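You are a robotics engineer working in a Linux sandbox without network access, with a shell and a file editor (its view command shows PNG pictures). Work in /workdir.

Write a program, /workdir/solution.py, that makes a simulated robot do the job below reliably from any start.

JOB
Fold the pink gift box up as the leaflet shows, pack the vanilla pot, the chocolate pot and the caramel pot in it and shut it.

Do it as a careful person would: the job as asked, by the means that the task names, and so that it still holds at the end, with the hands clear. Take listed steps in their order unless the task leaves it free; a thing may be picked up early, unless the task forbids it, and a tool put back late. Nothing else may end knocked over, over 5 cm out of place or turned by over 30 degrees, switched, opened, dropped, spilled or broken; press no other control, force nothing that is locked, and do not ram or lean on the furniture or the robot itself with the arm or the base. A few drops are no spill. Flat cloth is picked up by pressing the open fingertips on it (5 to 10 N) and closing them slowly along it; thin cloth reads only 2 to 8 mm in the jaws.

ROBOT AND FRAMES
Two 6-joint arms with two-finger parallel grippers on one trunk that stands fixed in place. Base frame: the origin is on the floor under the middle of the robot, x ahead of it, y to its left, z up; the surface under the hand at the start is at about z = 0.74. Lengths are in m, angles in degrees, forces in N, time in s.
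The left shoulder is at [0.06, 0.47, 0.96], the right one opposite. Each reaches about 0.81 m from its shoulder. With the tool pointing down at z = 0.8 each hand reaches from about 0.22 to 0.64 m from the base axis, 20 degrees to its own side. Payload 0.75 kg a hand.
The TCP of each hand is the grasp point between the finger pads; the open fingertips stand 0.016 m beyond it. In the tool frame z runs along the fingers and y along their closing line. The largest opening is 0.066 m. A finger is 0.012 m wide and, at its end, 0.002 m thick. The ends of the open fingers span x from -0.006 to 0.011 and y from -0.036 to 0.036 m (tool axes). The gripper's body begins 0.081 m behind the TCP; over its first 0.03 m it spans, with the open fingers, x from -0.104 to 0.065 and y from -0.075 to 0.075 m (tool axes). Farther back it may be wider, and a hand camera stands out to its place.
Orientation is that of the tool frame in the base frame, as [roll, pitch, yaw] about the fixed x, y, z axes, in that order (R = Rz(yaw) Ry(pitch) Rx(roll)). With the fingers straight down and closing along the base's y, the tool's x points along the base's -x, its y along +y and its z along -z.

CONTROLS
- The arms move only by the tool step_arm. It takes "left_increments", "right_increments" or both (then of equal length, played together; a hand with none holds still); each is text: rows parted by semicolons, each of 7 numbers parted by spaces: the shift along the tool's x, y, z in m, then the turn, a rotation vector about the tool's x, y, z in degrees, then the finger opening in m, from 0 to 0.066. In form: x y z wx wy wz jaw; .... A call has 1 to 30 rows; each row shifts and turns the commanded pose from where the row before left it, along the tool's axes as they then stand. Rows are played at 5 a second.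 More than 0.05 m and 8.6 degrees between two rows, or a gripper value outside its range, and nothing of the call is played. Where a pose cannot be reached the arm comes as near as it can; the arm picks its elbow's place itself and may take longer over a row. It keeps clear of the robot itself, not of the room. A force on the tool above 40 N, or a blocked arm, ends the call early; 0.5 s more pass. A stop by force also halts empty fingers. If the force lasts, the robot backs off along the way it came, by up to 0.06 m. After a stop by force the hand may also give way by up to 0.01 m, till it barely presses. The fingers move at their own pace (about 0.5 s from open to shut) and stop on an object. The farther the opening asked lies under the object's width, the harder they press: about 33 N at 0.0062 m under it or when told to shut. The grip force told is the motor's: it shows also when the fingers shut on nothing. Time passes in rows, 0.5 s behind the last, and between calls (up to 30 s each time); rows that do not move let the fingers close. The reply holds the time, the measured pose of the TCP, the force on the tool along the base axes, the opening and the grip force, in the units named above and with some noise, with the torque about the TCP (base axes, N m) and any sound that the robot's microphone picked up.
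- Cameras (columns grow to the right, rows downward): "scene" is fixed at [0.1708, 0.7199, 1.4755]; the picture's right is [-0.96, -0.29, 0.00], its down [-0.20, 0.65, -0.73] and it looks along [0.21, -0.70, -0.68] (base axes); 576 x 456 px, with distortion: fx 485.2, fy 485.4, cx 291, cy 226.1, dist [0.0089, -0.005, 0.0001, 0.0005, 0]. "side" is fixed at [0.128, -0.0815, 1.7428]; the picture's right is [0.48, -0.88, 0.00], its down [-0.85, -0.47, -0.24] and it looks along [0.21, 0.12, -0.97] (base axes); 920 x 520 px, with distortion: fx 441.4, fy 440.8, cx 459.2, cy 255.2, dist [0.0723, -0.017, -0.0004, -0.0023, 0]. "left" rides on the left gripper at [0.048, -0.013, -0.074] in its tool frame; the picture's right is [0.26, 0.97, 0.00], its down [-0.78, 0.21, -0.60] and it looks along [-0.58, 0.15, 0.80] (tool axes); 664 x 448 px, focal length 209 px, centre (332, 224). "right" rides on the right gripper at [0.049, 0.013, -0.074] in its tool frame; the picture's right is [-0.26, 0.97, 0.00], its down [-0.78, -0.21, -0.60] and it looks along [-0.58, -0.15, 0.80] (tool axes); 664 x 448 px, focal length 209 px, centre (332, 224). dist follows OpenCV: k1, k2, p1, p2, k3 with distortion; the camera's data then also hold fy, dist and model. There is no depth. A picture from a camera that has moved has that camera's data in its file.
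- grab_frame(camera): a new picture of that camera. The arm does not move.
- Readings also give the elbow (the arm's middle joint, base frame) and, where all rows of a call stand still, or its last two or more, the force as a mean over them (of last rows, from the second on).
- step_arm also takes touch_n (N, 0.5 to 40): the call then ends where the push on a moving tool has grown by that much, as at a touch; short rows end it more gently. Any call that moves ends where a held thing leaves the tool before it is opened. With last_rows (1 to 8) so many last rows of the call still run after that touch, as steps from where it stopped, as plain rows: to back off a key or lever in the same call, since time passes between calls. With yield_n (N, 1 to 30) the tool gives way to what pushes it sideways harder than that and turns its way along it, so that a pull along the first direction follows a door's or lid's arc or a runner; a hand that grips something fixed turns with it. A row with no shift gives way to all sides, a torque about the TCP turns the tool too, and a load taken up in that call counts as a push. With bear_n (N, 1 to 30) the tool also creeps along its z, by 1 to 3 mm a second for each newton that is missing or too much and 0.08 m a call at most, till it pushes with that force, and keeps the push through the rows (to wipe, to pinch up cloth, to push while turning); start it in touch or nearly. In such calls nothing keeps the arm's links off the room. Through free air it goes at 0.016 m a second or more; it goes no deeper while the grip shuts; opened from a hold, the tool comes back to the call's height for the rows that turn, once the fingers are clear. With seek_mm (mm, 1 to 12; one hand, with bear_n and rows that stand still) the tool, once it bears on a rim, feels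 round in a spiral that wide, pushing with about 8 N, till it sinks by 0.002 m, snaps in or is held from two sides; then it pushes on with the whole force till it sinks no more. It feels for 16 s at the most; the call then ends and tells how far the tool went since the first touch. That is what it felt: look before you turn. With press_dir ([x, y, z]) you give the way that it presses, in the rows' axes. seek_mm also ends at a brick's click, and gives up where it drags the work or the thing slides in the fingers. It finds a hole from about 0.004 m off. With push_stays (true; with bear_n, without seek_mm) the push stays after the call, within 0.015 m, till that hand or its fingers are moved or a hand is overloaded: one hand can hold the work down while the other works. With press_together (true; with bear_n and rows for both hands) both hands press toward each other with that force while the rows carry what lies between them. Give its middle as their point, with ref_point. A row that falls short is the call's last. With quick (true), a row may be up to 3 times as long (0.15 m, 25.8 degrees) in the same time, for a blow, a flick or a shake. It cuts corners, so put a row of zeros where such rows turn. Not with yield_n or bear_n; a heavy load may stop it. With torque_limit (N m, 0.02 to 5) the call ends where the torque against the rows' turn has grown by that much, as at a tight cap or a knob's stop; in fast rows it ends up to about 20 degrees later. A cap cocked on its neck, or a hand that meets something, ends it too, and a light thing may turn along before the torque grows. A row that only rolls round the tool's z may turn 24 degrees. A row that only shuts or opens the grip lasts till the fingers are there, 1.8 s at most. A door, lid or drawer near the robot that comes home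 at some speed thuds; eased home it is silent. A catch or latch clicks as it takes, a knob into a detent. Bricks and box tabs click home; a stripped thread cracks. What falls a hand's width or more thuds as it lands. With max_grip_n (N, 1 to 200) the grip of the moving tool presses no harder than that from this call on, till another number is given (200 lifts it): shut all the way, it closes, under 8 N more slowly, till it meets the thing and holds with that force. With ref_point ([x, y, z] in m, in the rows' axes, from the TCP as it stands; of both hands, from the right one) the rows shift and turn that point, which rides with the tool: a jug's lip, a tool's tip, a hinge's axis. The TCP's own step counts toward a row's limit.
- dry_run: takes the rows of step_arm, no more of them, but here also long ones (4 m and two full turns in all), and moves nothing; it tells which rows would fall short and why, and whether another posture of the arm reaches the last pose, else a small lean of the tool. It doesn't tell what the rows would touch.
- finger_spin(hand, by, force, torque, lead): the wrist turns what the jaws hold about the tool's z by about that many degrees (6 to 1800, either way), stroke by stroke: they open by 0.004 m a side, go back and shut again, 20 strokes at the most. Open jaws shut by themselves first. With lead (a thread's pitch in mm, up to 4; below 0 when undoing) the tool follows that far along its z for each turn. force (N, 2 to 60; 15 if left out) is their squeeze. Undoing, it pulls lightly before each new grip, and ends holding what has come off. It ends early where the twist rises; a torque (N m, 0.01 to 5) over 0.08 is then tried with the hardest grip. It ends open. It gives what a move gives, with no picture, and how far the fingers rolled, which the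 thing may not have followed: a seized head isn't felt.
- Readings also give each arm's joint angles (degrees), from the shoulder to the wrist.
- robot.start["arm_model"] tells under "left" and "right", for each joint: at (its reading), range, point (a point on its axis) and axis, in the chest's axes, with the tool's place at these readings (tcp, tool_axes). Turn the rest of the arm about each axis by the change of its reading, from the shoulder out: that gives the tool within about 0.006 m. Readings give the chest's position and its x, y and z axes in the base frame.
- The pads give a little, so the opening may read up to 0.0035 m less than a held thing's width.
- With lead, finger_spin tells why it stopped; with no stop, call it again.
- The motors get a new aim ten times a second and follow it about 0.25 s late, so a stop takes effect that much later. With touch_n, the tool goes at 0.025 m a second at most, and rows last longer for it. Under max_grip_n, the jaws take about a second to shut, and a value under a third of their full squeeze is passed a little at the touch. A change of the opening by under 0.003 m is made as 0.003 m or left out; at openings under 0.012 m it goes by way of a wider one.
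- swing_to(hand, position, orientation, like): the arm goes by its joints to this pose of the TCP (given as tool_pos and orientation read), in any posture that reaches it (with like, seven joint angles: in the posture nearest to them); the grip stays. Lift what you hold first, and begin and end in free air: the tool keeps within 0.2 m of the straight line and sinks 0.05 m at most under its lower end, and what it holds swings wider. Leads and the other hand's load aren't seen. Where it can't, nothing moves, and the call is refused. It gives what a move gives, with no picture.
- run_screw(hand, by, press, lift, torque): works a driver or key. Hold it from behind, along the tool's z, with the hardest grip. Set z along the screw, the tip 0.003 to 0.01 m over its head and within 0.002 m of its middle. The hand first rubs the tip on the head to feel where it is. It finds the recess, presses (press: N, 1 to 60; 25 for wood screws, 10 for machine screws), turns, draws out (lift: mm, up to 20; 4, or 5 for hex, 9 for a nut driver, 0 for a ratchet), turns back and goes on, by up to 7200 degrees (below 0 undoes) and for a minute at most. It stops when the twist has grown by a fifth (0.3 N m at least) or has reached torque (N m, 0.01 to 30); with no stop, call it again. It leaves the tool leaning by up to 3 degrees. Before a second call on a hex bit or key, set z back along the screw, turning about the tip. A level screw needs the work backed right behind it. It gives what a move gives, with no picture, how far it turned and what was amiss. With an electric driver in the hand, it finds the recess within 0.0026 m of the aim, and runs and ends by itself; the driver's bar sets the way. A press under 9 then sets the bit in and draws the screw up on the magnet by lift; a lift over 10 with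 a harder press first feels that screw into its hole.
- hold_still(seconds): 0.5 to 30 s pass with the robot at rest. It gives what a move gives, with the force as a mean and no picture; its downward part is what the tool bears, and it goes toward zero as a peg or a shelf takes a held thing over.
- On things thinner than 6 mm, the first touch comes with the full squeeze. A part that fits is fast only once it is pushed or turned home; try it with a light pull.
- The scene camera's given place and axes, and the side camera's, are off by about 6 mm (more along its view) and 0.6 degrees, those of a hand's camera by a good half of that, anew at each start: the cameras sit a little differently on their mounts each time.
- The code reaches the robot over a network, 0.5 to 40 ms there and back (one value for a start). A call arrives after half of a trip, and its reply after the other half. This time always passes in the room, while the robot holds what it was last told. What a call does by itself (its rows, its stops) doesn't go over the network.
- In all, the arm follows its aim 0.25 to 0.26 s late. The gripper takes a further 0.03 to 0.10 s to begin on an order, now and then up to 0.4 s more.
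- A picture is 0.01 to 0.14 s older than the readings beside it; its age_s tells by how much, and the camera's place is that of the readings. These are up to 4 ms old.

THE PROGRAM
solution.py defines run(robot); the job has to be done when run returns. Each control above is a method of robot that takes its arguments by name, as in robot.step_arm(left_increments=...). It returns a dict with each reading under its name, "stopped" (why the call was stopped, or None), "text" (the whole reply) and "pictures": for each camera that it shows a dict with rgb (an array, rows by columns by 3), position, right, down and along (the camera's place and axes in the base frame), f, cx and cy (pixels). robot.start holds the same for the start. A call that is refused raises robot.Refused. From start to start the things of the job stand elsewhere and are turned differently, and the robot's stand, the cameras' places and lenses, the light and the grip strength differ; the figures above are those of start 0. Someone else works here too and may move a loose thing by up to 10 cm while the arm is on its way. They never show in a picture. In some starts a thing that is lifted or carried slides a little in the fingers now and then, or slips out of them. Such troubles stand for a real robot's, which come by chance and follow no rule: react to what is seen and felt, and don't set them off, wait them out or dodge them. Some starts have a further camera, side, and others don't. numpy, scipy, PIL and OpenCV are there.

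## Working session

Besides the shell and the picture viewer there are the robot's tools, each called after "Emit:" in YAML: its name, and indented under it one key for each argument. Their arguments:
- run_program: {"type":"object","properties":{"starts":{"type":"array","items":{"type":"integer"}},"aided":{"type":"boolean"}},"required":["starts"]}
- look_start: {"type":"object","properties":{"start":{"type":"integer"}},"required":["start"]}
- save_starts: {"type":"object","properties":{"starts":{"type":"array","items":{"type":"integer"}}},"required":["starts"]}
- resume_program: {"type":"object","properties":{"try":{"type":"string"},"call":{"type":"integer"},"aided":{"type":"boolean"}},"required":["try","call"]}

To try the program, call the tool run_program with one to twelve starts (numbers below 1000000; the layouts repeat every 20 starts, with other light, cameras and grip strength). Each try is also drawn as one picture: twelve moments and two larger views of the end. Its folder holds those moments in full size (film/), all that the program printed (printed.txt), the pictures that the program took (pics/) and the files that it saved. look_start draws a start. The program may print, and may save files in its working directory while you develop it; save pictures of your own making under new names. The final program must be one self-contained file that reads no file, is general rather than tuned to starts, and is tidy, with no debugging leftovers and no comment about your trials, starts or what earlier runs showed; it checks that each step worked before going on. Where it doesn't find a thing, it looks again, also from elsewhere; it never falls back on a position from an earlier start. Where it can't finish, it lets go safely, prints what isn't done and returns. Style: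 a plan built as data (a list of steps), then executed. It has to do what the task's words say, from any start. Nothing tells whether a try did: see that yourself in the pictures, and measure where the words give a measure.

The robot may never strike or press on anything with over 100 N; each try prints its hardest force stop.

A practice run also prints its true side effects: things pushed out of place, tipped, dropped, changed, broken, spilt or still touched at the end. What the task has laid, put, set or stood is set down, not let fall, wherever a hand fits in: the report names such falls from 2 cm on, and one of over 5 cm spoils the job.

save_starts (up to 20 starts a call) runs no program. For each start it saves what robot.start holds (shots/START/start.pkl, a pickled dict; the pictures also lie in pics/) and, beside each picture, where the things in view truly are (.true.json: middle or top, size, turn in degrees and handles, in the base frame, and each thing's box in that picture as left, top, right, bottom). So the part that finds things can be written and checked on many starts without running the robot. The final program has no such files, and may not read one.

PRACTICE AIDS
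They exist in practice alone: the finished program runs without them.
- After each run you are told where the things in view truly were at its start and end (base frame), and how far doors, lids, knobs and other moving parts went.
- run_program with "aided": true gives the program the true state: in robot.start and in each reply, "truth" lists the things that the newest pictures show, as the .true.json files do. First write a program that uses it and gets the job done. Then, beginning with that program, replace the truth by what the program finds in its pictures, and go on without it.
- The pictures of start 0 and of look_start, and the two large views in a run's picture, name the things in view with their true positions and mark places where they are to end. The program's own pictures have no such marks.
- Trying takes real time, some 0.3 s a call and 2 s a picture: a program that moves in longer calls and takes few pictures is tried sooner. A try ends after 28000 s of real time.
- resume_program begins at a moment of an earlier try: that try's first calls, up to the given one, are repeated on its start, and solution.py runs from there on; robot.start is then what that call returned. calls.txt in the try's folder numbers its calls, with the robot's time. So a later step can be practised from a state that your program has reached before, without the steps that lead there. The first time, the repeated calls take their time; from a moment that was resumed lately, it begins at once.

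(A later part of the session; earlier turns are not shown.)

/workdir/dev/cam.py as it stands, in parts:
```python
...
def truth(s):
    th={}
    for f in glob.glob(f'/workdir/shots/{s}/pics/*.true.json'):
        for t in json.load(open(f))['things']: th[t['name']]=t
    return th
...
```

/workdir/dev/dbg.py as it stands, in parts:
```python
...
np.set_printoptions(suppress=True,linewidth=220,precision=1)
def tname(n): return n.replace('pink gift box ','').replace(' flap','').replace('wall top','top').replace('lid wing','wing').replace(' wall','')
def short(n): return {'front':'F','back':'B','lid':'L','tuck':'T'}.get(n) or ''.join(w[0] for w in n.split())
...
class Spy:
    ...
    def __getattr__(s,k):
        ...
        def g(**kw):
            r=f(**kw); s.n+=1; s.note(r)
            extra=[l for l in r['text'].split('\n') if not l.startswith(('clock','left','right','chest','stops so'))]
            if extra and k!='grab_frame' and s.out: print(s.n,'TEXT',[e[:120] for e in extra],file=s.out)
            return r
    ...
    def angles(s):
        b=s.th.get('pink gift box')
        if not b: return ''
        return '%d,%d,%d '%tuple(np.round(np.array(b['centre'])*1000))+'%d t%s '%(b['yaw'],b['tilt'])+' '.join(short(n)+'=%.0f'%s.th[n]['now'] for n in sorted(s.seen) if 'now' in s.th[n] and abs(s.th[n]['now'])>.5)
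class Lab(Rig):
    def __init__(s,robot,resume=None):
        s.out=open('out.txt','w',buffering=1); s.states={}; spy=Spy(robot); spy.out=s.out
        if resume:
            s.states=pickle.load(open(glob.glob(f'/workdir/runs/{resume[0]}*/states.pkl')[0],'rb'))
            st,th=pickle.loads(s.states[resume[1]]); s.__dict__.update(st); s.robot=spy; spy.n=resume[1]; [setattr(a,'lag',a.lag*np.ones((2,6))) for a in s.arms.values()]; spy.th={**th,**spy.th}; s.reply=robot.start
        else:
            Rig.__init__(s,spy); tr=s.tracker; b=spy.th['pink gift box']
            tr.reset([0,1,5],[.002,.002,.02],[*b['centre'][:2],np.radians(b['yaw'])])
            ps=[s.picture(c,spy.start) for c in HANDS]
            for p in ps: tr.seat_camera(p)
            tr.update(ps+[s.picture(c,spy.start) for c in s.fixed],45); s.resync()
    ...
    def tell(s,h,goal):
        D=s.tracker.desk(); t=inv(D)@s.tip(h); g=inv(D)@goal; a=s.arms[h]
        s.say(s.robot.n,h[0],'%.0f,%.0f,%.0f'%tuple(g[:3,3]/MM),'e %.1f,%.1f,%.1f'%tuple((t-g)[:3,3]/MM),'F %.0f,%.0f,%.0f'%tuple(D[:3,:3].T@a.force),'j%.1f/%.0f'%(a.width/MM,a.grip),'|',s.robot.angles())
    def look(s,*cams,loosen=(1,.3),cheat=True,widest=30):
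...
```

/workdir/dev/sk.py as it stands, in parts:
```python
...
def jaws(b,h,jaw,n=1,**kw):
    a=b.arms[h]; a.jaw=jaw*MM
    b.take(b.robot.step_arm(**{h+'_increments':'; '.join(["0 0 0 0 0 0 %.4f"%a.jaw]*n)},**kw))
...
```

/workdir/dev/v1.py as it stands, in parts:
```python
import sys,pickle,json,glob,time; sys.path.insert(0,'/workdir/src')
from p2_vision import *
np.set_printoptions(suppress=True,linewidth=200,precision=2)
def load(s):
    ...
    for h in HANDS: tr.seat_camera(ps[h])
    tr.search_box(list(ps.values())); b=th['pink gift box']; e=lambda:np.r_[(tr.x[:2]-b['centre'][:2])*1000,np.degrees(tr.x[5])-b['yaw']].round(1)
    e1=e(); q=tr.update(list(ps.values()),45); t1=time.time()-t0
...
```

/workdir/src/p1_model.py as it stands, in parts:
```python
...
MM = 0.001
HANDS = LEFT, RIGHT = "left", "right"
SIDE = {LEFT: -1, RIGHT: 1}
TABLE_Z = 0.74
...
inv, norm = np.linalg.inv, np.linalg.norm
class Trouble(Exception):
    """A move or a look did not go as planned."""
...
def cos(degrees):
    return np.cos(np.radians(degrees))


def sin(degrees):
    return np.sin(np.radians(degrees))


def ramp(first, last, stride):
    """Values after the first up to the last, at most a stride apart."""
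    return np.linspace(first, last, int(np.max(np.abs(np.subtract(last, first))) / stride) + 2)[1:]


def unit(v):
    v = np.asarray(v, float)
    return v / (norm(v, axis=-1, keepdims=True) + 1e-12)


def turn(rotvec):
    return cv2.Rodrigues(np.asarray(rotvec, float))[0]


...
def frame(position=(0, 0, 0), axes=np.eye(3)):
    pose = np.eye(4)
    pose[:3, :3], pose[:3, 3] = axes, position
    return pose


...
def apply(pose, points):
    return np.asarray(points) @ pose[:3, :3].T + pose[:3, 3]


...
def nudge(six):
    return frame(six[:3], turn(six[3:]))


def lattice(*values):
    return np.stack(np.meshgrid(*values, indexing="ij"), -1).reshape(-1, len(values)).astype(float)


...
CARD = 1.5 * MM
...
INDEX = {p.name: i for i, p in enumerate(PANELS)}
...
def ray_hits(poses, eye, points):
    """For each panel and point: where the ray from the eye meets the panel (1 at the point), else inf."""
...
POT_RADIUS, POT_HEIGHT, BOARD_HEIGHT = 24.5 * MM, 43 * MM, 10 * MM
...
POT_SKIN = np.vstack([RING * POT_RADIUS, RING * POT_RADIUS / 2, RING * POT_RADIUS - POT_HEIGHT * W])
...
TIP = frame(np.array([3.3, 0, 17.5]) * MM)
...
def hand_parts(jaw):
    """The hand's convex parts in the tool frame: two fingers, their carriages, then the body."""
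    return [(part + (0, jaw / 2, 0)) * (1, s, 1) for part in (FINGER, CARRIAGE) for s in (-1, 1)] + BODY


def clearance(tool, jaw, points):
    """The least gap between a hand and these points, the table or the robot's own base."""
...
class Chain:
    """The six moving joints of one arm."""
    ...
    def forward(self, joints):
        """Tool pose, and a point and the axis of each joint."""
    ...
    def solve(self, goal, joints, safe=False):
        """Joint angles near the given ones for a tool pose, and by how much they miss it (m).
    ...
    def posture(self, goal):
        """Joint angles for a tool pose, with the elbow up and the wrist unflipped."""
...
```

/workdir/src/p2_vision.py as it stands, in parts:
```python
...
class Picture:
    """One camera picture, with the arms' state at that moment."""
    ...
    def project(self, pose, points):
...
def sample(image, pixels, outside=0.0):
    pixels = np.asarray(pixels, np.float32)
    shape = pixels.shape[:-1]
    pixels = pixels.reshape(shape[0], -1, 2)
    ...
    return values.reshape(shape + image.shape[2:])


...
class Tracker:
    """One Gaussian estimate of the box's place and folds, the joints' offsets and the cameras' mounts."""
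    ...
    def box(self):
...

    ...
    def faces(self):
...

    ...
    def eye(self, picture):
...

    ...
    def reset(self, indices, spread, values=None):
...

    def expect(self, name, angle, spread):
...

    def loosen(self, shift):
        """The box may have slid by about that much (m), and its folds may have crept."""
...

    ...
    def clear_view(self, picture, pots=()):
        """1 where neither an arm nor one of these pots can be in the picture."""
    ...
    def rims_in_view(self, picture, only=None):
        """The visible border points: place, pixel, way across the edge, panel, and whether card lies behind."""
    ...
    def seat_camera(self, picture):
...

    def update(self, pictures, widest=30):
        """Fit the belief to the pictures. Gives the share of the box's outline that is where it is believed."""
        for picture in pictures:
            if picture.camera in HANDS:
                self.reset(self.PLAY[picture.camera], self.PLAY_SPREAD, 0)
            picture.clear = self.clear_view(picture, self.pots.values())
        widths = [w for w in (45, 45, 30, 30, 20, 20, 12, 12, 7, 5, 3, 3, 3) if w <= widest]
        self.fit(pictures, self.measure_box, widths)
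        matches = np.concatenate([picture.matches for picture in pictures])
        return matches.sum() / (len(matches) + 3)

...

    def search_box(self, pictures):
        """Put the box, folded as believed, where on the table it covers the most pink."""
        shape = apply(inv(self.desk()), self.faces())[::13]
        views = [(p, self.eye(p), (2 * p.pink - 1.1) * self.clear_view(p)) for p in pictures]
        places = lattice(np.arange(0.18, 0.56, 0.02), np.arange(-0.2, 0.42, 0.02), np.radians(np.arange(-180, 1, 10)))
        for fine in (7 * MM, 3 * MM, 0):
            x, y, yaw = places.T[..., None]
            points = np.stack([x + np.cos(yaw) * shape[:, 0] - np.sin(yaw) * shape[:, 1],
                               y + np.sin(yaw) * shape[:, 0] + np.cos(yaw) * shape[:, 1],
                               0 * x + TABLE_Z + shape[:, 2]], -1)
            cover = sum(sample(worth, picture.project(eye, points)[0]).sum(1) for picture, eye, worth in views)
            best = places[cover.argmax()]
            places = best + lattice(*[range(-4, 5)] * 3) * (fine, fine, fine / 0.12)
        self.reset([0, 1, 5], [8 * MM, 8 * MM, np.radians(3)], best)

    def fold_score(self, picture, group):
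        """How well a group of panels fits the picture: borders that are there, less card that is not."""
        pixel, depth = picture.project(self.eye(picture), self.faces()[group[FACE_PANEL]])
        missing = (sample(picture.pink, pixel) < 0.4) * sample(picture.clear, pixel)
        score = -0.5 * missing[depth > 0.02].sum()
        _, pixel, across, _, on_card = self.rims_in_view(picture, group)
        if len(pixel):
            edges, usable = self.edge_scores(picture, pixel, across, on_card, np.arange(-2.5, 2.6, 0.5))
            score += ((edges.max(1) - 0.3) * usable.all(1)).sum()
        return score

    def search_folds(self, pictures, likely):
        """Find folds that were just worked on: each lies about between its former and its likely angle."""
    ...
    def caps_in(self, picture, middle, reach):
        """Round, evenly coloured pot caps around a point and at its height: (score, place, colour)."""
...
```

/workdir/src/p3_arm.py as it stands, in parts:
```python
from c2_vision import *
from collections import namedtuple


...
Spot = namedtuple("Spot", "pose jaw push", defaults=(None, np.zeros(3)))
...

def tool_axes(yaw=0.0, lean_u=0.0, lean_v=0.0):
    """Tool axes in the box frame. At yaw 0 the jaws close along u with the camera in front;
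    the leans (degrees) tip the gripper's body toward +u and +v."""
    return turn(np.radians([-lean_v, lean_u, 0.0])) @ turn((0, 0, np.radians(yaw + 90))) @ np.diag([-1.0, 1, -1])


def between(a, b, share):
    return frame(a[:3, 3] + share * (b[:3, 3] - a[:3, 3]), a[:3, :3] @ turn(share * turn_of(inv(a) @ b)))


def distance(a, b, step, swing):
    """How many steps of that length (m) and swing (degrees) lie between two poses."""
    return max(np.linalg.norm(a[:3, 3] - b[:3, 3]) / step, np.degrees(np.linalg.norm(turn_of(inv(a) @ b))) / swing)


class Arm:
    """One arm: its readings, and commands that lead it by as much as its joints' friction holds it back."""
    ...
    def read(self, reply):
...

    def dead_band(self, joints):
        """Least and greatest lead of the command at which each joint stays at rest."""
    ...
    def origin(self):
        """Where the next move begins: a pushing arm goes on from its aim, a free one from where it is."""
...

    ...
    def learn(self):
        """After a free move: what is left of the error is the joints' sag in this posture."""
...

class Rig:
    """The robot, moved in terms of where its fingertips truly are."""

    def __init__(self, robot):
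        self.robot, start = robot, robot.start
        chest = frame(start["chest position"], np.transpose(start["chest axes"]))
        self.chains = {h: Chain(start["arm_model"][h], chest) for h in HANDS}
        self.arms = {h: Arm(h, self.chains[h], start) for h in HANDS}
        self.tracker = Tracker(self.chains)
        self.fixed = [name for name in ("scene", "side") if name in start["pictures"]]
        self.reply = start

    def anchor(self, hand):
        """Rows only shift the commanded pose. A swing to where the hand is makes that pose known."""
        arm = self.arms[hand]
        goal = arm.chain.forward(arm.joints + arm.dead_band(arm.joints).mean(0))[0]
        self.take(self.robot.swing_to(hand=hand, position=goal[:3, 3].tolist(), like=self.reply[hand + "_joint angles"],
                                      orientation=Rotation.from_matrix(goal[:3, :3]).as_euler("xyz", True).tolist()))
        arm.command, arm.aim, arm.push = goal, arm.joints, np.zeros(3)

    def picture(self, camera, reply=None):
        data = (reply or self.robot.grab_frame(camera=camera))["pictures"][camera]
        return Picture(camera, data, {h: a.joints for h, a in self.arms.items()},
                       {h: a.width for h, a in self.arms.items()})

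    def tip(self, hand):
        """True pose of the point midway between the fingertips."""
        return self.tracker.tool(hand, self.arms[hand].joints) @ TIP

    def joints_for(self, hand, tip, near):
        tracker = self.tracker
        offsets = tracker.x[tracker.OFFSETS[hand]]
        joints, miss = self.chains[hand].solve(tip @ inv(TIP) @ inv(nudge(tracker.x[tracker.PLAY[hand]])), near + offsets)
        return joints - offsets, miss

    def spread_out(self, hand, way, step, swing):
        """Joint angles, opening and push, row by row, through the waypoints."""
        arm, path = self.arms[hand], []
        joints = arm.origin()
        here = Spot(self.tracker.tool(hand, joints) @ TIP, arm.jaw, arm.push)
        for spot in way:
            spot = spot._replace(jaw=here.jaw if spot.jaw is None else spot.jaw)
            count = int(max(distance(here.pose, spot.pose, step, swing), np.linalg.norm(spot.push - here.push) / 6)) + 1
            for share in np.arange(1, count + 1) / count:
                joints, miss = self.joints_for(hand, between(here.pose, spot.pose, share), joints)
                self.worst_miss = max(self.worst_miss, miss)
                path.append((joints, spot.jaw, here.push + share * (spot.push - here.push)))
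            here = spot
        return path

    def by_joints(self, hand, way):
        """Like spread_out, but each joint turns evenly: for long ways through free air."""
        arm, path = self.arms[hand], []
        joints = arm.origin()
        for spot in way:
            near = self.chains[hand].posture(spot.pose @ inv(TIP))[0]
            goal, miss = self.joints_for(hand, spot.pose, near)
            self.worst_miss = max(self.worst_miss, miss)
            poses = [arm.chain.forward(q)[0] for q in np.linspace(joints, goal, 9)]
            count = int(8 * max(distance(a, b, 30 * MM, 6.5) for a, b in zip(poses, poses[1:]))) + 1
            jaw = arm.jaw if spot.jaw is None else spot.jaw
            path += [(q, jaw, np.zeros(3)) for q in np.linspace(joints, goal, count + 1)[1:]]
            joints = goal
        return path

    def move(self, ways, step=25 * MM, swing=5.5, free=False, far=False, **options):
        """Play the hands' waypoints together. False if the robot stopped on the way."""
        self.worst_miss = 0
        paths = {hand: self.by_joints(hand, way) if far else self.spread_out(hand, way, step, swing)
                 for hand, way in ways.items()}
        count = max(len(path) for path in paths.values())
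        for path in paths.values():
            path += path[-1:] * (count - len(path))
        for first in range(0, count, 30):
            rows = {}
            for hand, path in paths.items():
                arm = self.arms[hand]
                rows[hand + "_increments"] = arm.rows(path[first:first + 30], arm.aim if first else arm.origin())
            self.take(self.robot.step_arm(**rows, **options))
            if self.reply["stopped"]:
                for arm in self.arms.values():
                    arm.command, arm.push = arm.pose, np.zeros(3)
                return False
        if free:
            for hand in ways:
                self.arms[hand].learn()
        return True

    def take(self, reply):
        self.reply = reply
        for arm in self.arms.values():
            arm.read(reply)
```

```bash
cd /workdir/src
python - <<'EOF'
s=open('p2_vision.py').read()
a=s.index('    def search_box('); b=s.index('    def fold_score(')
s=s[:a]+'''    def search_box(self, pictures, cell=5 * MM, layer=15 * MM):
        """Put the box, folded as believed, where on the table it covers the most pink."""
        shape = apply(inv(self.desk()), self.faces())[::3]
        xs, ys, rim = np.arange(-0.12, 0.86, cell), np.arange(-0.5, 0.72, cell), 60
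        zs = TABLE_Z + np.arange(0, shape[:, 2].max() + layer, layer)
        points = lattice(xs, ys, zs).reshape(len(xs), len(ys), len(zs), 3)
        worth = sum(sample((2 * p.pink - 1.1) * self.clear_view(p), p.project(self.eye(p), points)[0]) for p in pictures)
        worth, found = np.ascontiguousarray(np.moveaxis(worth, 2, 0)), []
        for yaw in np.radians(np.arange(-180, 1, 3)):
            cells = np.round(shape @ turn(yaw * W).T / (cell, cell, layer)).astype(int)
            cover = sum(worth[max(k, 0), rim + i:i - rim, rim + j:j - rim] for i, j, k in cells)
            i, j = np.unravel_index(cover.argmax(), cover.shape)
            found.append((cover.max(), xs[rim + i], ys[rim + j], yaw))
        self.reset([0, 1, 5], [10 * MM, 10 * MM, np.radians(3)], max(found)[1:])

'''+s[b:]
open('p2_vision.py','w').write(s)

s=open('p3_arm.py').read().replace('from c2_vision import *\nfrom collections import namedtuple\n','from p2_vision import *\n').replace('np.linalg.norm(','norm(')
a=s.index('def tool_axes('); b=s.index('def between(')
s=s[:a]+s[b:]
s=s[:s.index('class Rig:')]+'''class Rig:
    """The robot, moved in terms of where its fingertips truly are."""

    def __init__(self, robot):
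        self.robot, start = robot, robot.start
        chest = frame(start["chest position"], np.transpose(start["chest axes"]))
        self.chains = {h: Chain(start["arm_model"][h], chest) for h in HANDS}
        self.arms = {h: Arm(h, self.chains[h], start) for h in HANDS}
        self.tracker = Tracker(self.chains)
        self.reply, self.clicks = start, 0

    def take(self, reply):
        self.reply = reply
        self.clicks += any(line.startswith("heard") and "click" in line for line in reply["text"].splitlines())
        for arm in self.arms.values():
            arm.read(reply)

    def wait(self, seconds):
        self.take(self.robot.hold_still(seconds=seconds))

    def anchor(self, hand):
        """Rows only shift the commanded pose. A swing to where the hand is makes that pose known."""
        arm = self.arms[hand]
        goal = arm.chain.forward(arm.joints + arm.dead_band(arm.joints).mean(0))[0]
        try:
            self.take(self.robot.swing_to(
                hand=hand, position=goal[:3, 3].tolist(), like=self.reply[hand + "_joint angles"],
                orientation=Rotation.from_matrix(goal[:3, :3]).as_euler("xyz", True).tolist()))
        except self.robot.Refused:
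            goal = arm.pose
        arm.command, arm.aim, arm.push = goal, arm.joints, np.zeros(3)

    def picture(self, camera):
        data = self.robot.grab_frame(camera=camera)["pictures"][camera]
        return Picture(camera, data, {h: a.joints for h, a in self.arms.items()},
                       {h: a.width for h, a in self.arms.items()})

    def tip(self, hand):
        """True pose of the point midway between the fingertips."""
        return self.tracker.tool(hand, self.arms[hand].joints) @ TIP

    def joints_for(self, hand, tip, near):
        tracker = self.tracker
        offsets, play = tracker.x[tracker.OFFSETS[hand]], nudge(tracker.x[tracker.PLAY[hand]])
        joints, miss = self.chains[hand].solve(tip @ inv(TIP) @ inv(play), near + offsets, safe=True)
        return joints - offsets, miss

    def straight_path(self, hand, way, step=25 * MM, swing=5.5):
        """Joint angles, opening and push, row by row through the waypoints; and the worst miss."""
        arm, path, worst = self.arms[hand], [], 0
        joints = arm.origin()
        here = Spot(self.tracker.tool(hand, joints) @ TIP, arm.jaw, arm.push)
        for spot in way:
            spot = spot._replace(jaw=here.jaw if spot.jaw is None else spot.jaw)
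            count = int(max(distance(here.pose, spot.pose, step, swing), norm(spot.push - here.push) / 6)) + 1
            for share in np.arange(1, count + 1) / count:
                goal, miss = self.joints_for(hand, between(here.pose, spot.pose, share), joints)
                parts, worst = int(np.degrees(np.abs(goal - joints).max()) / 12) + 1, max(worst, miss)
                path += [(q, spot.jaw, here.push + share * (spot.push - here.push))
                         for q in np.linspace(joints, goal, parts + 1)[1:]]
                joints = goal
            here = spot
        return path, worst

    def joint_path(self, hand, way):
        """Like straight_path, but each joint turns evenly: for long ways through free air."""
        arm, path = self.arms[hand], []
        joints, jaw = arm.origin(), arm.jaw
        for spot in way:
            tool = spot.pose @ inv(TIP)
            alike = distance(arm.chain.forward(joints)[0], tool, 0.15, 12) < 1
            goal, miss = self.joints_for(hand, spot.pose, joints if alike else arm.chain.posture(tool))
            poses = [arm.chain.forward(q)[0] for q in np.linspace(joints, goal, 9)]
            count = int(max(8 * max(distance(a, b, 30 * MM, 6.5) for a, b in zip(poses, poses[1:])),
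                            np.degrees(np.abs(goal - joints).max()) / 12)) + 1
            jaw = jaw if spot.jaw is None else spot.jaw
            path += [(q, jaw, np.zeros(3)) for q in np.linspace(joints, goal, count + 1)[1:]]
            joints = goal
        return path, miss

    def play(self, paths, free=False, **options):
        """Play the hands' paths together. After a free move, one that touches nothing firm, the arms learn."""
        count = max(len(path) for path in paths.values())
        paths = {hand: path + path[-1:] * (count - len(path)) for hand, path in paths.items()}
        for first in range(0, count, 30):
            rows = {}
            for hand, path in paths.items():
                arm = self.arms[hand]
                rows[hand + "_increments"] = arm.rows(path[first:first + 30], arm.aim if first else arm.origin())
            try:
                self.take(self.robot.step_arm(**rows, **options))
                stopped = self.reply["stopped"]
            except self.robot.Refused as refusal:
                stopped = str(refusal)
            if stopped:
                for hand in paths:
                    self.anchor(hand)
                raise Trouble(stopped)
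        if free:
            for hand in paths:
                self.arms[hand].learn()
'''
open('p3_arm.py','w').write(s)
EOF
cat > p4_worker.py <<'EOF'
from p3_arm import *


# ---------------------------------------------------------------- working at the box

def tool_axes(yaw=0.0, lean_u=0.0, lean_v=0.0):
    """Tool axes in the box frame. At yaw 0 the jaws close along u with the camera in front;
    the leans (degrees) tip the gripper's body toward +u and +v."""
    return turn(np.radians([-lean_v, lean_u, 0.0])) @ turn(np.radians(yaw + 90) * W) @ np.diag([-1.0, 1, -1])


def axes_from(body, camera):
    """Tool axes with the gripper's body in one direction from the tips, and its camera toward another."""
    z = -unit(body)
    x = unit(camera - z * (camera @ z))
    return np.c_[x, np.cross(z, x), z]


def jaw_line(axes, toward):
    """The closing line of the jaws, pointing that way."""
    return axes[:, 1] * np.sign(axes[:, 1] @ toward)


class Aim(namedtuple("Aim", "point axes jaw push", defaults=(None, 0))):
    """A waypoint in the box frame (mm): the point midway between the fingertips, the tool's axes,
    the opening (None keeps it) and the push (N; a number pushes down)."""

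    def moved(self, u=0, v=0, w=0):
        return self._replace(point=np.add(self.point, (u, v, w)))

    def back(self, length):
        return self._replace(point=self.point - length * self.axes[:, 2])

    def opened(self, jaw):
        return self._replace(jaw=jaw)

    def pushing(self, push):
        return self._replace(push=push)


class Worker(Rig):
    """Moves and looks, all relative to the box."""
    PARKING = {LEFT: (0.31, 0.39, 0.90), RIGHT: (0.31, -0.15, 0.92)}
    LEAST_MATCH = 0.55

    def __init__(self, robot):
        super().__init__(robot)
        self.engaged = dict.fromkeys(HANDS)
        self.packed = []
        for hand in HANDS:
            self.anchor(hand)

    def angle(self, name):
        return self.tracker.angle(name)

    def width(self, hand):
        return self.arms[hand].width / MM

    def spot(self, aim):
        desk = self.tracker.desk()
        push = -aim.push * W if np.isscalar(aim.push) else desk[:3, :3] @ aim.push
        return Spot(desk @ frame(np.multiply(aim.point, MM), aim.axes), None if aim.jaw is None else aim.jaw * MM, push)

    def aim_at(self, pose):
        pose = inv(self.tracker.desk()) @ pose
        return Aim(pose[:3, 3] / MM, pose[:3, :3])

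    def here(self, hand):
        return self.aim_at(self.tip(hand))

    def gap_to(self, hand, aim):
        return norm(self.here(hand).point - aim.point)

    # ---- moving

    def both(self, ways, step=25, swing=5.5, slack=5, **options):
        """Straight moves of one or both hands through their aims, in steps of that many mm and degrees."""
        paths = {}
        for hand, way in ways.items():
            paths[hand], miss = self.straight_path(hand, [self.spot(aim) for aim in way], step * MM, swing)
            if miss > slack * MM:
                raise Trouble(f"the {hand} hand cannot reach there")
        self.play(paths, **options)

    def go(self, hand, *aims, **options):
        self.both({hand: aims}, **options)

    def glide(self, hand, *aims, **options):
        """A move that meets nothing but air or a loose flap."""
        self.go(hand, *aims, free=True, **options)

    def settle(self, hand, *aims, tries=1, **options):
        """Glide, then make good what is left of the error."""
        self.glide(hand, *aims, **options)
        for _ in range(tries):
            if self.gap_to(hand, aims[-1]) > 0.8:
                self.glide(hand, aims[-1])

    def squeeze(self, hand, jaw, rows=4, **options):
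        """Move the jaws alone."""
        arm = self.arms[hand]
        arm.jaw = jaw * MM
        self.take(self.robot.step_arm(**{hand + "_increments": "; ".join([f"0 0 0 0 0 0 {arm.jaw:.4f}"] * rows)},
                                      **options))

    def pinch(self, hands, aim_for):
        """Shut the jaws on a sheet of card, and check that it is between them."""
        self.both({hand: [aim_for(hand).opened(jaw) for jaw in (22, 12, 4, 0, 0, 0)] for hand in hands}, max_grip_n=200)
        for hand in hands:
            self.engaged[hand] = "pinch"
            if not 0.4 < self.width(hand) < 4:
                raise Trouble(f"the {hand} hand missed the card")

    def withdraw(self, hand, length=70):
        """Open the jaws a little and draw the hand back along its fingers."""
        if self.engaged[hand]:
            self.engaged[hand] = None
            here, jaw = self.here(hand), min(self.width(hand) + 16, 66)
            self.go(hand, here.opened(jaw), here, here.back(10), here.back(length), slack=np.inf, max_grip_n=200)

    def obstacles(self, hand):
        other = self.arms[LEFT if hand == RIGHT else RIGHT]
        parts = np.vstack([(part[:, None] + part).reshape(-1, 3) / 2 for part in hand_parts(other.width)])
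        return np.vstack([self.tracker.faces(), apply(self.tracker.tool(other.hand, other.joints), parts)]
                         + [cap + POT_SKIN for cap in self.tracker.pots.values()])

    def parking(self, hand):
        axes = turn(-np.pi / 2 * W) @ tool_axes(0, -8 if hand == LEFT else 8)
        return self.aim_at(frame(self.PARKING[hand], axes)).opened(66)

    def travel(self, hand, aim):
        """A long way through free air, by the shortest of some routes that keeps well off everything."""
        self.withdraw(hand)
        here, points, best = self.here(hand), self.obstacles(hand), (np.inf, None)
        for detour, height in lattice((0, 1), (0, 100, 140, 180, 220)):
            rise, drop = (a.moved(w=max(height - a.point[2], 0)) for a in (here, aim))
            way = [rise] + [self.parking(hand)] * int(detour) + [drop, aim]
            path, miss = self.joint_path(hand, [self.spot(a) for a in way])
            if miss > 5 * MM:
                continue
            gaps = np.array([clearance(self.tracker.tool(hand, joints), jaw, points) for joints, jaw, _ in path]) / MM
            best = min(best, (len(path) + (np.maximum(20 - gaps, 0) ** 2).sum() / 10, path), key=lambda b: b[0])
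            if gaps.min() > 20:
                break
        if best[1] is None:
            raise Trouble(f"the {hand} hand cannot reach there")
        self.play({hand: best[1]}, free=True)
        if self.gap_to(hand, aim) > 6:
            self.anchor(hand)
            self.glide(hand, aim)

    def park(self, hand):
        if self.gap_to(hand, self.parking(hand)) > 20:
            self.travel(hand, self.parking(hand))

    def approach(self, hand, aim):
        """Travel to a place near the work and look from there; follow the box if it has moved."""
        for _ in range(3):
            self.travel(hand, aim)
            self.look(hand)
            if self.gap_to(hand, aim) < 15:
                return
        raise Trouble("the box keeps moving")

    def hold_floor(self, hand, aim):
        """Pin the box to the table with one shut hand."""
        if self.engaged[hand] != "floor" or self.gap_to(hand, aim) > 8:
            self.travel(hand, aim.moved(w=100).pushing(0))
            self.engaged[hand] = "floor"
            self.glide(hand, aim.moved(w=14).pushing(0))
            self.go(hand, aim.moved(w=0.5).pushing(0), aim, step=6)

    def slide_box(self, place, press, drag=0.0):
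        """With both hands on it, slide the box to a place (x, y), squared to the robot."""
        tracker = self.tracker
        goal = frame((*place, tracker.x[2]), turn(-np.pi / 2 * W))
        holds = {hand: self.here(hand) for hand in HANDS}
        for _ in range(2):
            start = tracker.desk()
            shares = np.linspace(0, 1, int(distance(start, goal, 5 * MM, 1.5)) + 2)
            paths = {}
            for hand, hold in holds.items():
                local = frame(hold.point * MM, hold.axes)
                push = unit((goal @ local - start @ local)[:3, 3]) * drag - press * W
                way = [Spot(between(start, goal, share) @ local, None, push) for share in shares]
                paths[hand] = self.straight_path(hand, way + [Spot(goal @ local, None, -press * W)])[0]
            self.play(paths)
            left, right = (self.tip(hand)[:3, 3] for hand in HANDS)
            span, held = right - left, holds[RIGHT].point - holds[LEFT].point
            yaw = np.arctan2(span[1], span[0]) - np.arctan2(held[1], held[0])
            middle = (left + right - turn(yaw * W) @ (holds[LEFT].point + holds[RIGHT].point) * MM) / 2
            tracker.reset([0, 1, 5], [3 * MM, 3 * MM, 0.03], [*middle[:2], yaw])
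            if distance(tracker.desk(), goal, 4 * MM, 1.5) < 1:
                break

    # ---- looking

    def look(self, *cameras, folds=None):
        """Bring the belief up to date. Folds that were just worked on come with their likely angles."""
        tracker, pictures = self.tracker, [self.picture(camera) for camera in cameras]
        tracker.loosen(2 * MM)
        if folds:
            tracker.search_folds(pictures, folds)
        before = tracker.x.copy(), tracker.cov.copy()
        match = tracker.update(pictures)
        if match < self.LEAST_MATCH:
            after = tracker.x, tracker.cov
            tracker.x, tracker.cov = before
            pictures += [self.picture(camera) for camera in (*HANDS, "scene") if camera not in cameras]
            tracker.search_box(pictures)
            if tracker.update(pictures, 45) < max(match + 0.1, self.LEAST_MATCH):
                tracker.x, tracker.cov = after
        return pictures[0]

    def inspect(self, hand, **folds):
        """After work on some folds: draw back and see where they have come to rest."""
        self.withdraw(hand)
        if self.width(hand) < 60:
            self.glide(hand, self.here(hand).opened(66), slack=np.inf)
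        self.look(hand, "scene", folds={name.replace("_", " "): angle for name, angle in folds.items()})
EOF
cd ../dev; python v1.py | cut -c1-60
```

```text
0|[-5.  1.  1.]|[ 1.4 -0.1  0.3]|q0.98 2.3s|0.91 van 3,2 [ 5
1|[10. 10. -2.]|[-1.7 -0.3  0.1]|q0.94 2.5s|0.92 van -1,2 [ 
2|[ 0.  0. -0.]|[-1.3 -1.8 -0.1]|q0.99 2.1s|0.93 van 0,0 [ 5
3|[-17. -15.   1.]|[-3.4 -1.3  0.3]|q0.93 2.3s|0.95 van 0,0 
4|[-6. -7.  0.]|[-2.8 -0.2  0.3]|q0.99 2.2s|0.87 van -1,1 [ 
5|[ 4. 11. -1.]|[ 2.9  1.9 -0.1]|q0.98 2.3s|0.89 van 4,4 [ 5
6|[ 5. -3. -3.]|[-2.7 -2.6 -0.3]|q0.98 2.3s|0.92 van -1,0 [ 
7|[ 9. 12.  1.]|[5.3 3.2 0.6]|q0.97 2.2s|0.94 van 7,5 [ 5.35
8|[-8. -1.  0.]|[-3.7 -2.1  0.8]|q0.98 2.3s|0.96 van 1,-1 [ 
9|[-7.  6. -1.]|[-1.8  2.1 -0.5]|q0.99 2.2s|0.91 van 0,3 [ 5
10|[ 2. -4.  2.]|[-5.3 -1.3  0.4]|q0.94 2.2s|0.94 van -4,1 [
11|[  6. -10.   2.]|[-1.6  1.8  0.1]|q0.97 2.1s|0.94 van -1,
12|[8. 2. 1.]|[ 0.  -1.2 -0.3]|q0.98 2.3s|0.93 van 2,1 [ 5.5
13|[-14.   9.   1.]|[-6.3  0.4 -0.4]|q0.99 2.0s|0.91 van -5,
14|[ 11. -11.  -1.]|[ 3.2  1.2 -0.2]|q0.97 2.5s|0.95 van 2,2
15|[-7. -1. -1.]|[ 0.2  0.7 -0.4]|q0.86 2.3s|0.89 van -1,2 [
16|[-4. 20.  1.]|[-5.2  1.9 -0. ]|q0.93 2.3s|0.88 van -7,3 [
17|[-13. -10.   1.]|[-3.9  2.3  0.1]|q0.99 2.2s|0.95 van -1,
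18|[ 4. -1. -1.]|[-6.7 -2.2  0.4]|q0.98 2.1s|0.90 van -2,0 [
19|[13.  3. -1.]|[-1.9 -2.   0.1]|q0.99 2.1s|0.93 van 0,0 [ 
```

```bash
cd /workdir/src
sed -i 's|return matches.sum() / (len(matches) + 3)|return (matches.sum() + 8) / (len(matches) + 8)|' p2_vision.py
cat > p5_skills.py <<'EOF'
from p4_worker import *


# ---------------------------------------------------------------- the flat blank

FOLDING_PLACE, CLOSING_PLACE, PACKING_PLACE = (0.346, 0.176), (0.348, 0.125), (0.345, 0.06)
SET_SECONDS = 8
FLOOR_HOLDS = {"flat": Aim((75, 25, 1), tool_axes(-70, 22, -10), 0, 14),
               RIGHT: Aim((75, -8, 1), tool_axes(180, 22, -10), 0, 16),
               LEFT: Aim((-55, 0, 1), tool_axes(90, -8, -3), 0, 14)}


def find_blank(job):
    """Find the flat blank and set the cameras by it; from the parking places if it doesn't show from here."""
    tracker = job.tracker
    for attempt in range(2):
        pictures = [job.picture(camera) for camera in (*HANDS, "scene")]
        before = tracker.x.copy(), tracker.cov.copy()
        for picture in pictures[:2]:
            tracker.seat_camera(picture)
        tracker.search_box(pictures)
        if tracker.update(pictures, 45) > 0.7:
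            return
        tracker.x, tracker.cov = before
        job.both({hand: [job.parking(hand).moved(w=60 + 40 * attempt)] for hand in HANDS}, slack=np.inf)
    raise Trouble("the blank is not in sight")


def drag_blank(job):
    """Slide the blank under two shut hands to where both arms reach all of it."""
    holds = {LEFT: Aim((-185, 15, 1.5), tool_axes(0, 0, 5), 0), RIGHT: Aim((185, 15, 1.5), tool_axes(0, 15, 10), 0)}
    goal = frame((*FOLDING_PLACE, TABLE_Z), turn(-np.pi / 2 * W))
    for _ in range(8):
        for height in (100, 25):
            job.both({hand: [aim.moved(w=height).opened(66)] for hand, aim in holds.items()}, free=True, slack=30)
            before = job.tracker.desk()
            job.look(*HANDS)
            if distance(job.tracker.desk(), goal, 7 * MM, 2.5) < 1 and height == 25:
                return
            if distance(job.tracker.desk(), before, 20 * MM, 6) > 1:
                job.both({hand: [job.here(hand).moved(w=100 - height)] for hand in HANDS}, slack=30)
                break
        else:
            job.both({hand: [aim.moved(w=12)] for hand, aim in holds.items()}, free=True)
            job.both({hand: [aim, aim.pushing(7)] for hand, aim in holds.items()}, step=6)
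            job.slide_box(FOLDING_PLACE, press=7, drag=5)
            job.both({hand: [aim, aim.moved(w=15)] for hand, aim in holds.items()})
    raise Trouble("the blank does not stay in place")


def pry(job, name, edge, outward, roll, grip):
    """Start a flap that lies flat: one fingertip stands on the card, the other nips the flap's
    edge, and the hand rolls about the first."""
    heel = np.array([*edge, 0]) - 65.5 * outward
    upright = tool_axes(90 if outward[1] else 0)

    def aim(width, angle, lift=0):
        way = outward * cos(angle) + W * sin(angle)
        return Aim(heel + way * (2 + width / 2) + lift * W, turn(np.cross(outward, W) * np.radians(angle)) @ upright, width)

    if edge[0] < 0:
        job.hold_floor(RIGHT, FLOOR_HOLDS["flat"])
    else:
        job.park(RIGHT)
    angle, press = -1.3, 19
    job.approach(LEFT, aim(66, angle, 50))
    job.settle(LEFT, aim(66, angle, 9), tries=2, max_grip_n=grip)
    job.engaged[LEFT] = "pry"
    job.go(LEFT, aim(66, angle, 1.5), aim(66, angle).pushing(press), step=4)
    job.squeeze(LEFT, 42)
    width = job.width(LEFT)
    for angles, least in ((np.r_[ramp(angle, 1, 0.25), ramp(1, 3, 0.5), ramp(3, 14, 1)], 55),
                          (ramp(14, roll, 1.5), 47), ([roll] * 20, 47)):
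        if job.width(LEFT) > least:
            job.go(LEFT, *[aim(width - 7 * (a / 42) ** 2, a).opened(42).pushing(press) for a in angles])
            angle = angles[-1]
    width = job.width(LEFT)
    wider = min(width + 7, 66)
    job.go(LEFT, aim(width, angle, 0.5).pushing(0.3 * press), aim(wider, angle, 4), aim(wider, angle, 10),
           aim(wider, angle / 2, 45), aim(66, 0, 70))
    job.engaged[LEFT] = None
    job.inspect(LEFT, **{name: max(angle / 2, 0)})


# ---------------------------------------------------------------- front and back walls, ears

def wall_frame(wall, angle):
    """The foot of a long wall at that angle, the way up it, and its inner side."""
    way = V if wall == "back" else -V
    return 51 * way + 0.75 * W, way * cos(angle) + W * sin(angle), W * cos(angle) - way * sin(angle)


def fold_front(job):
    """Push the front wall well past upright with one finger, so that it springs back to about upright."""
    axes = tool_axes(90, -20, -3)

    def aim(angle, gap=0, force=0):
        foot, up, inner = wall_frame("front", angle)
        hang = np.interp(angle, [20, 50], [8, 13]) * wall_frame("front", max(angle, 90))[1]
        tip = foot + 55.8 * up - hang - np.interp(angle, [20, 90, 150], [0, 0.75, 3.3]) * inner + 22 * U - gap * V
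        return Aim(tip + 33 * jaw_line(axes, V), axes, 66, force * inner + np.interp(angle, [30, 70], [3, 0]) * V * (force > 0))

    job.hold_floor(RIGHT, FLOOR_HOLDS["flat"])
    job.approach(LEFT, aim(job.angle("front"), 7).moved(w=60))
    start = max(job.angle("front"), 13)
    job.glide(LEFT, aim(start, 7).moved(w=15))
    job.settle(LEFT, aim(start, 7))
    job.engaged[LEFT] = "push"
    job.go(LEFT, aim(start, 0, 0.5), step=4)
    job.go(LEFT, *[aim(angle, 0, np.interp(angle, [20, 160], [1, 4])) for angle in ramp(start, 151, 3)])
    job.wait(SET_SECONDS)
    job.go(LEFT, *[aim(angle, 0, 1) for angle in ramp(151, 100, 4)], aim(95, 8))
    for side in HANDS:
        job.tracker.expect(side + " front ear", -4, 4)
    job.inspect(LEFT, front=86)


def from_left(angle, tilt, rise=0):
    """Tool axes that come from the left at a sheet that slopes up to the back, with the jaws across it."""
    _, up, inner = wall_frame("back", angle)
    return axes_from(cos(rise) * (sin(tilt) * up - cos(tilt) * U) + sin(rise) * inner, up)


def raise_back(job):
    """Slip a finger under the left wing and on under the lid, and swing lid and back wall upright."""
    def aim(angle, u=-80):
        _, up, inner = wall_frame("back", angle)
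        axes = from_left(angle, np.interp(angle, [0, 90], [0, 35]), np.interp(angle, [0, 45, 90], [36, 18, 12]))
        return Aim((u, 51, 6 * cos(angle)) + 115 * up + 30 * jaw_line(axes, inner), axes, 60)

    job.hold_floor(RIGHT, FLOOR_HOLDS[RIGHT])
    start = job.angle("back") * (job.angle("back") > 6)
    job.approach(LEFT, aim(start, -168).moved(w=35))
    job.settle(LEFT, aim(start, -160), tries=3)
    job.engaged[LEFT] = "push"
    job.go(LEFT, aim(start), step=8)
    job.go(LEFT, *[aim(angle) for angle in ramp(start, 90, 5)])
    job.wait(SET_SECONDS)
    job.go(LEFT, *[aim(angle) for angle in ramp(90, 50, 5)], aim(50, -140))
    job.tracker.expect("left wing", job.angle("left wing"), 8)
    job.inspect(LEFT, back=48)


def crease_back(job):
    """Pinch the lid near its hinge and fold the back wall far over; the lid bends back and stays out of the way."""
    def aim(angle, lid):
        foot, up, _ = wall_frame("back", angle)
        return Aim(foot + 55.8 * up - 84 * U + 20 * wall_frame("back", angle + lid)[1], from_left(angle + lid, 40), 0)

    job.hold_floor(RIGHT, FLOOR_HOLDS[RIGHT])
    job.approach(LEFT, aim(job.angle("back"), job.angle("lid")).opened(60).back(90))
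    start, lid = job.angle("back"), job.angle("lid")
    job.engaged[LEFT] = "pinch"
    job.settle(LEFT, aim(start, lid).opened(50))
    job.pinch([LEFT], lambda _: aim(start, lid))
    job.go(LEFT, *[aim(*both) for both in ramp((start, lid), (120, -60), 3)])
    job.park(RIGHT)
    job.go(LEFT, *[aim(*both) for both in ramp((120, -60), (151, -65), 3)])
    job.wait(SET_SECONDS)
    job.go(LEFT, *[aim(*both) for both in ramp((151, -65), (90, -39), 3)])
    job.withdraw(LEFT, 100)
    job.tracker.loosen(4 * MM)
    job.tracker.expect("left wing", 12, 6)
    job.inspect(LEFT, back=80, lid=-34)


def fold_ear(job, hand, wall):
    """Push an ear well past its place with the shut fingers while the other hand pins the floor."""
    name, out = f"{hand} {wall} ear", SIDE[hand] * U

    def aim(angle, gap=0):
        foot, up, inner = wall_frame(wall, job.angle(wall))
        along, outer = out * cos(angle) + inner * sin(angle), out * sin(angle) - inner * cos(angle)
        point = (foot + 103.5 * out + np.interp(angle, [0, 150], [29, 25]) * up
                 + np.interp(angle, [0, 50], [41, 38]) * along + (4.5 + gap) * outer)
        if wall == "front":
            axes = tool_axes(95, SIDE[hand] * 22, np.interp(angle, [0, 130], [0, 4]))
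        elif hand == LEFT:
            axes = tool_axes(105, np.interp(angle, [0, 60], [-40, -36]), np.interp(angle, [0, 130], [-10, -20]))
        else:
            axes = tool_axes(70, np.interp(angle, [0, 90], [36, 22]), np.interp(angle, [0, 130], [0, -20]))
        return Aim(point, axes, 0)

    other = LEFT if hand == RIGHT else RIGHT
    if job.engaged[hand]:
        job.park(hand)
    job.hold_floor(other, FLOOR_HOLDS[other])
    job.approach(hand, aim(job.angle(name), 10).back(70).opened(66))
    start = job.angle(name)
    job.glide(hand, aim(start, 10).back(40))
    job.engaged[hand] = "push"
    job.settle(hand, aim(start, 10))
    for first, last in ((start, max(start, 60)), (max(start, 60), 100), (100, 150)):
        job.glide(hand, *[aim(angle) for angle in ramp(first, last, 8)])
    job.wait(SET_SECONDS)
    job.glide(hand, *[aim(angle) for angle in ramp(150, 90, 8)], aim(90, 10))
    job.inspect(hand, **{name: 85, wall: min(job.angle(wall), 78 if wall == "front" else 70)})


def stand_wall(job, wall):
    """Pinch a long wall's left ear and bring the wall upright; the back wall is held there, and with it the box."""
    back = wall == "back"

    def aim(angle):
        foot, up, inner = wall_frame(wall, angle)
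        lean = -14 + 0.9 * (92 - angle) if back else 2 - 0.9 * (92 - angle)
        return Aim(foot - 103.5 * U + (2.6 if back else 30) * up + 32.5 * inner, tool_axes(180, 0, lean), 0)

    job.park(RIGHT)
    job.approach(LEFT, aim(job.angle(wall)).moved(w=100 if back else 75).opened(66))
    start, end = min(job.angle(wall), 88), 92 if back else 95
    job.engaged[LEFT] = "pinch"
    job.settle(LEFT, aim(start).moved(w=55).opened(30), aim(start).moved(w=20), aim(start).opened(30))
    job.pinch([LEFT], lambda _: aim(start))
    job.go(LEFT, *[aim(angle).pushing(4 * (angle - start) / (end - start)) for angle in ramp(start, end, 2)])
    job.tracker.expect(f"left {wall} ear", 90, 2)
    if back:
        job.go(LEFT, aim(end).pushing(16))
        job.tracker.expect(wall, 91, 2)
        job.engaged[LEFT] = "ear"
    else:
        job.wait(SET_SECONDS)
        job.go(LEFT, aim(90))
        job.inspect(LEFT, front=87)
EOF
cat > p6_ends.py <<'EOF'
from p5_skills import *


# ---------------------------------------------------------------- the end walls
# These moves lie in a plane across the end: places are (outward from the box's middle, up), in mm.

def slope(angle):
    return np.array([cos(angle), sin(angle)])


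def end_aim(hand, tip, width, lean, push=0):
    """The outer fingertip at a place, the other a width inward of it, the hand leaning outward."""
    side = SIDE[hand]
    forward = np.interp(lean, [0, 28, 44], [-13, -2, 0]) if hand == LEFT else np.interp(lean, [0, 20, 44], [-18, -8, 2])
    out, up = np.array(tip) - width / 2 * slope(-lean)
    axes = turn(side * np.radians(lean) * V) @ tool_axes(0, 0, forward)
    return Aim(np.array([side * out, -8 if hand == LEFT else 0, up]), axes, width, push)


def ridge(outer, top):
    """Where the top strip meets the inner wall, for these angles of outer wall and strip."""
    return np.array([105.8, 0.75]) + 55.9 * slope(outer) + 5 * slope(outer + top)


def clamp_end(job, hand, push=12):
    """Grip a locked end wall low down, which presses it home and holds the box."""
    def aim(height, jaw):
        return end_aim(hand, (103.3, height), 0, 0).opened(jaw)

    if job.engaged[hand] != "end":
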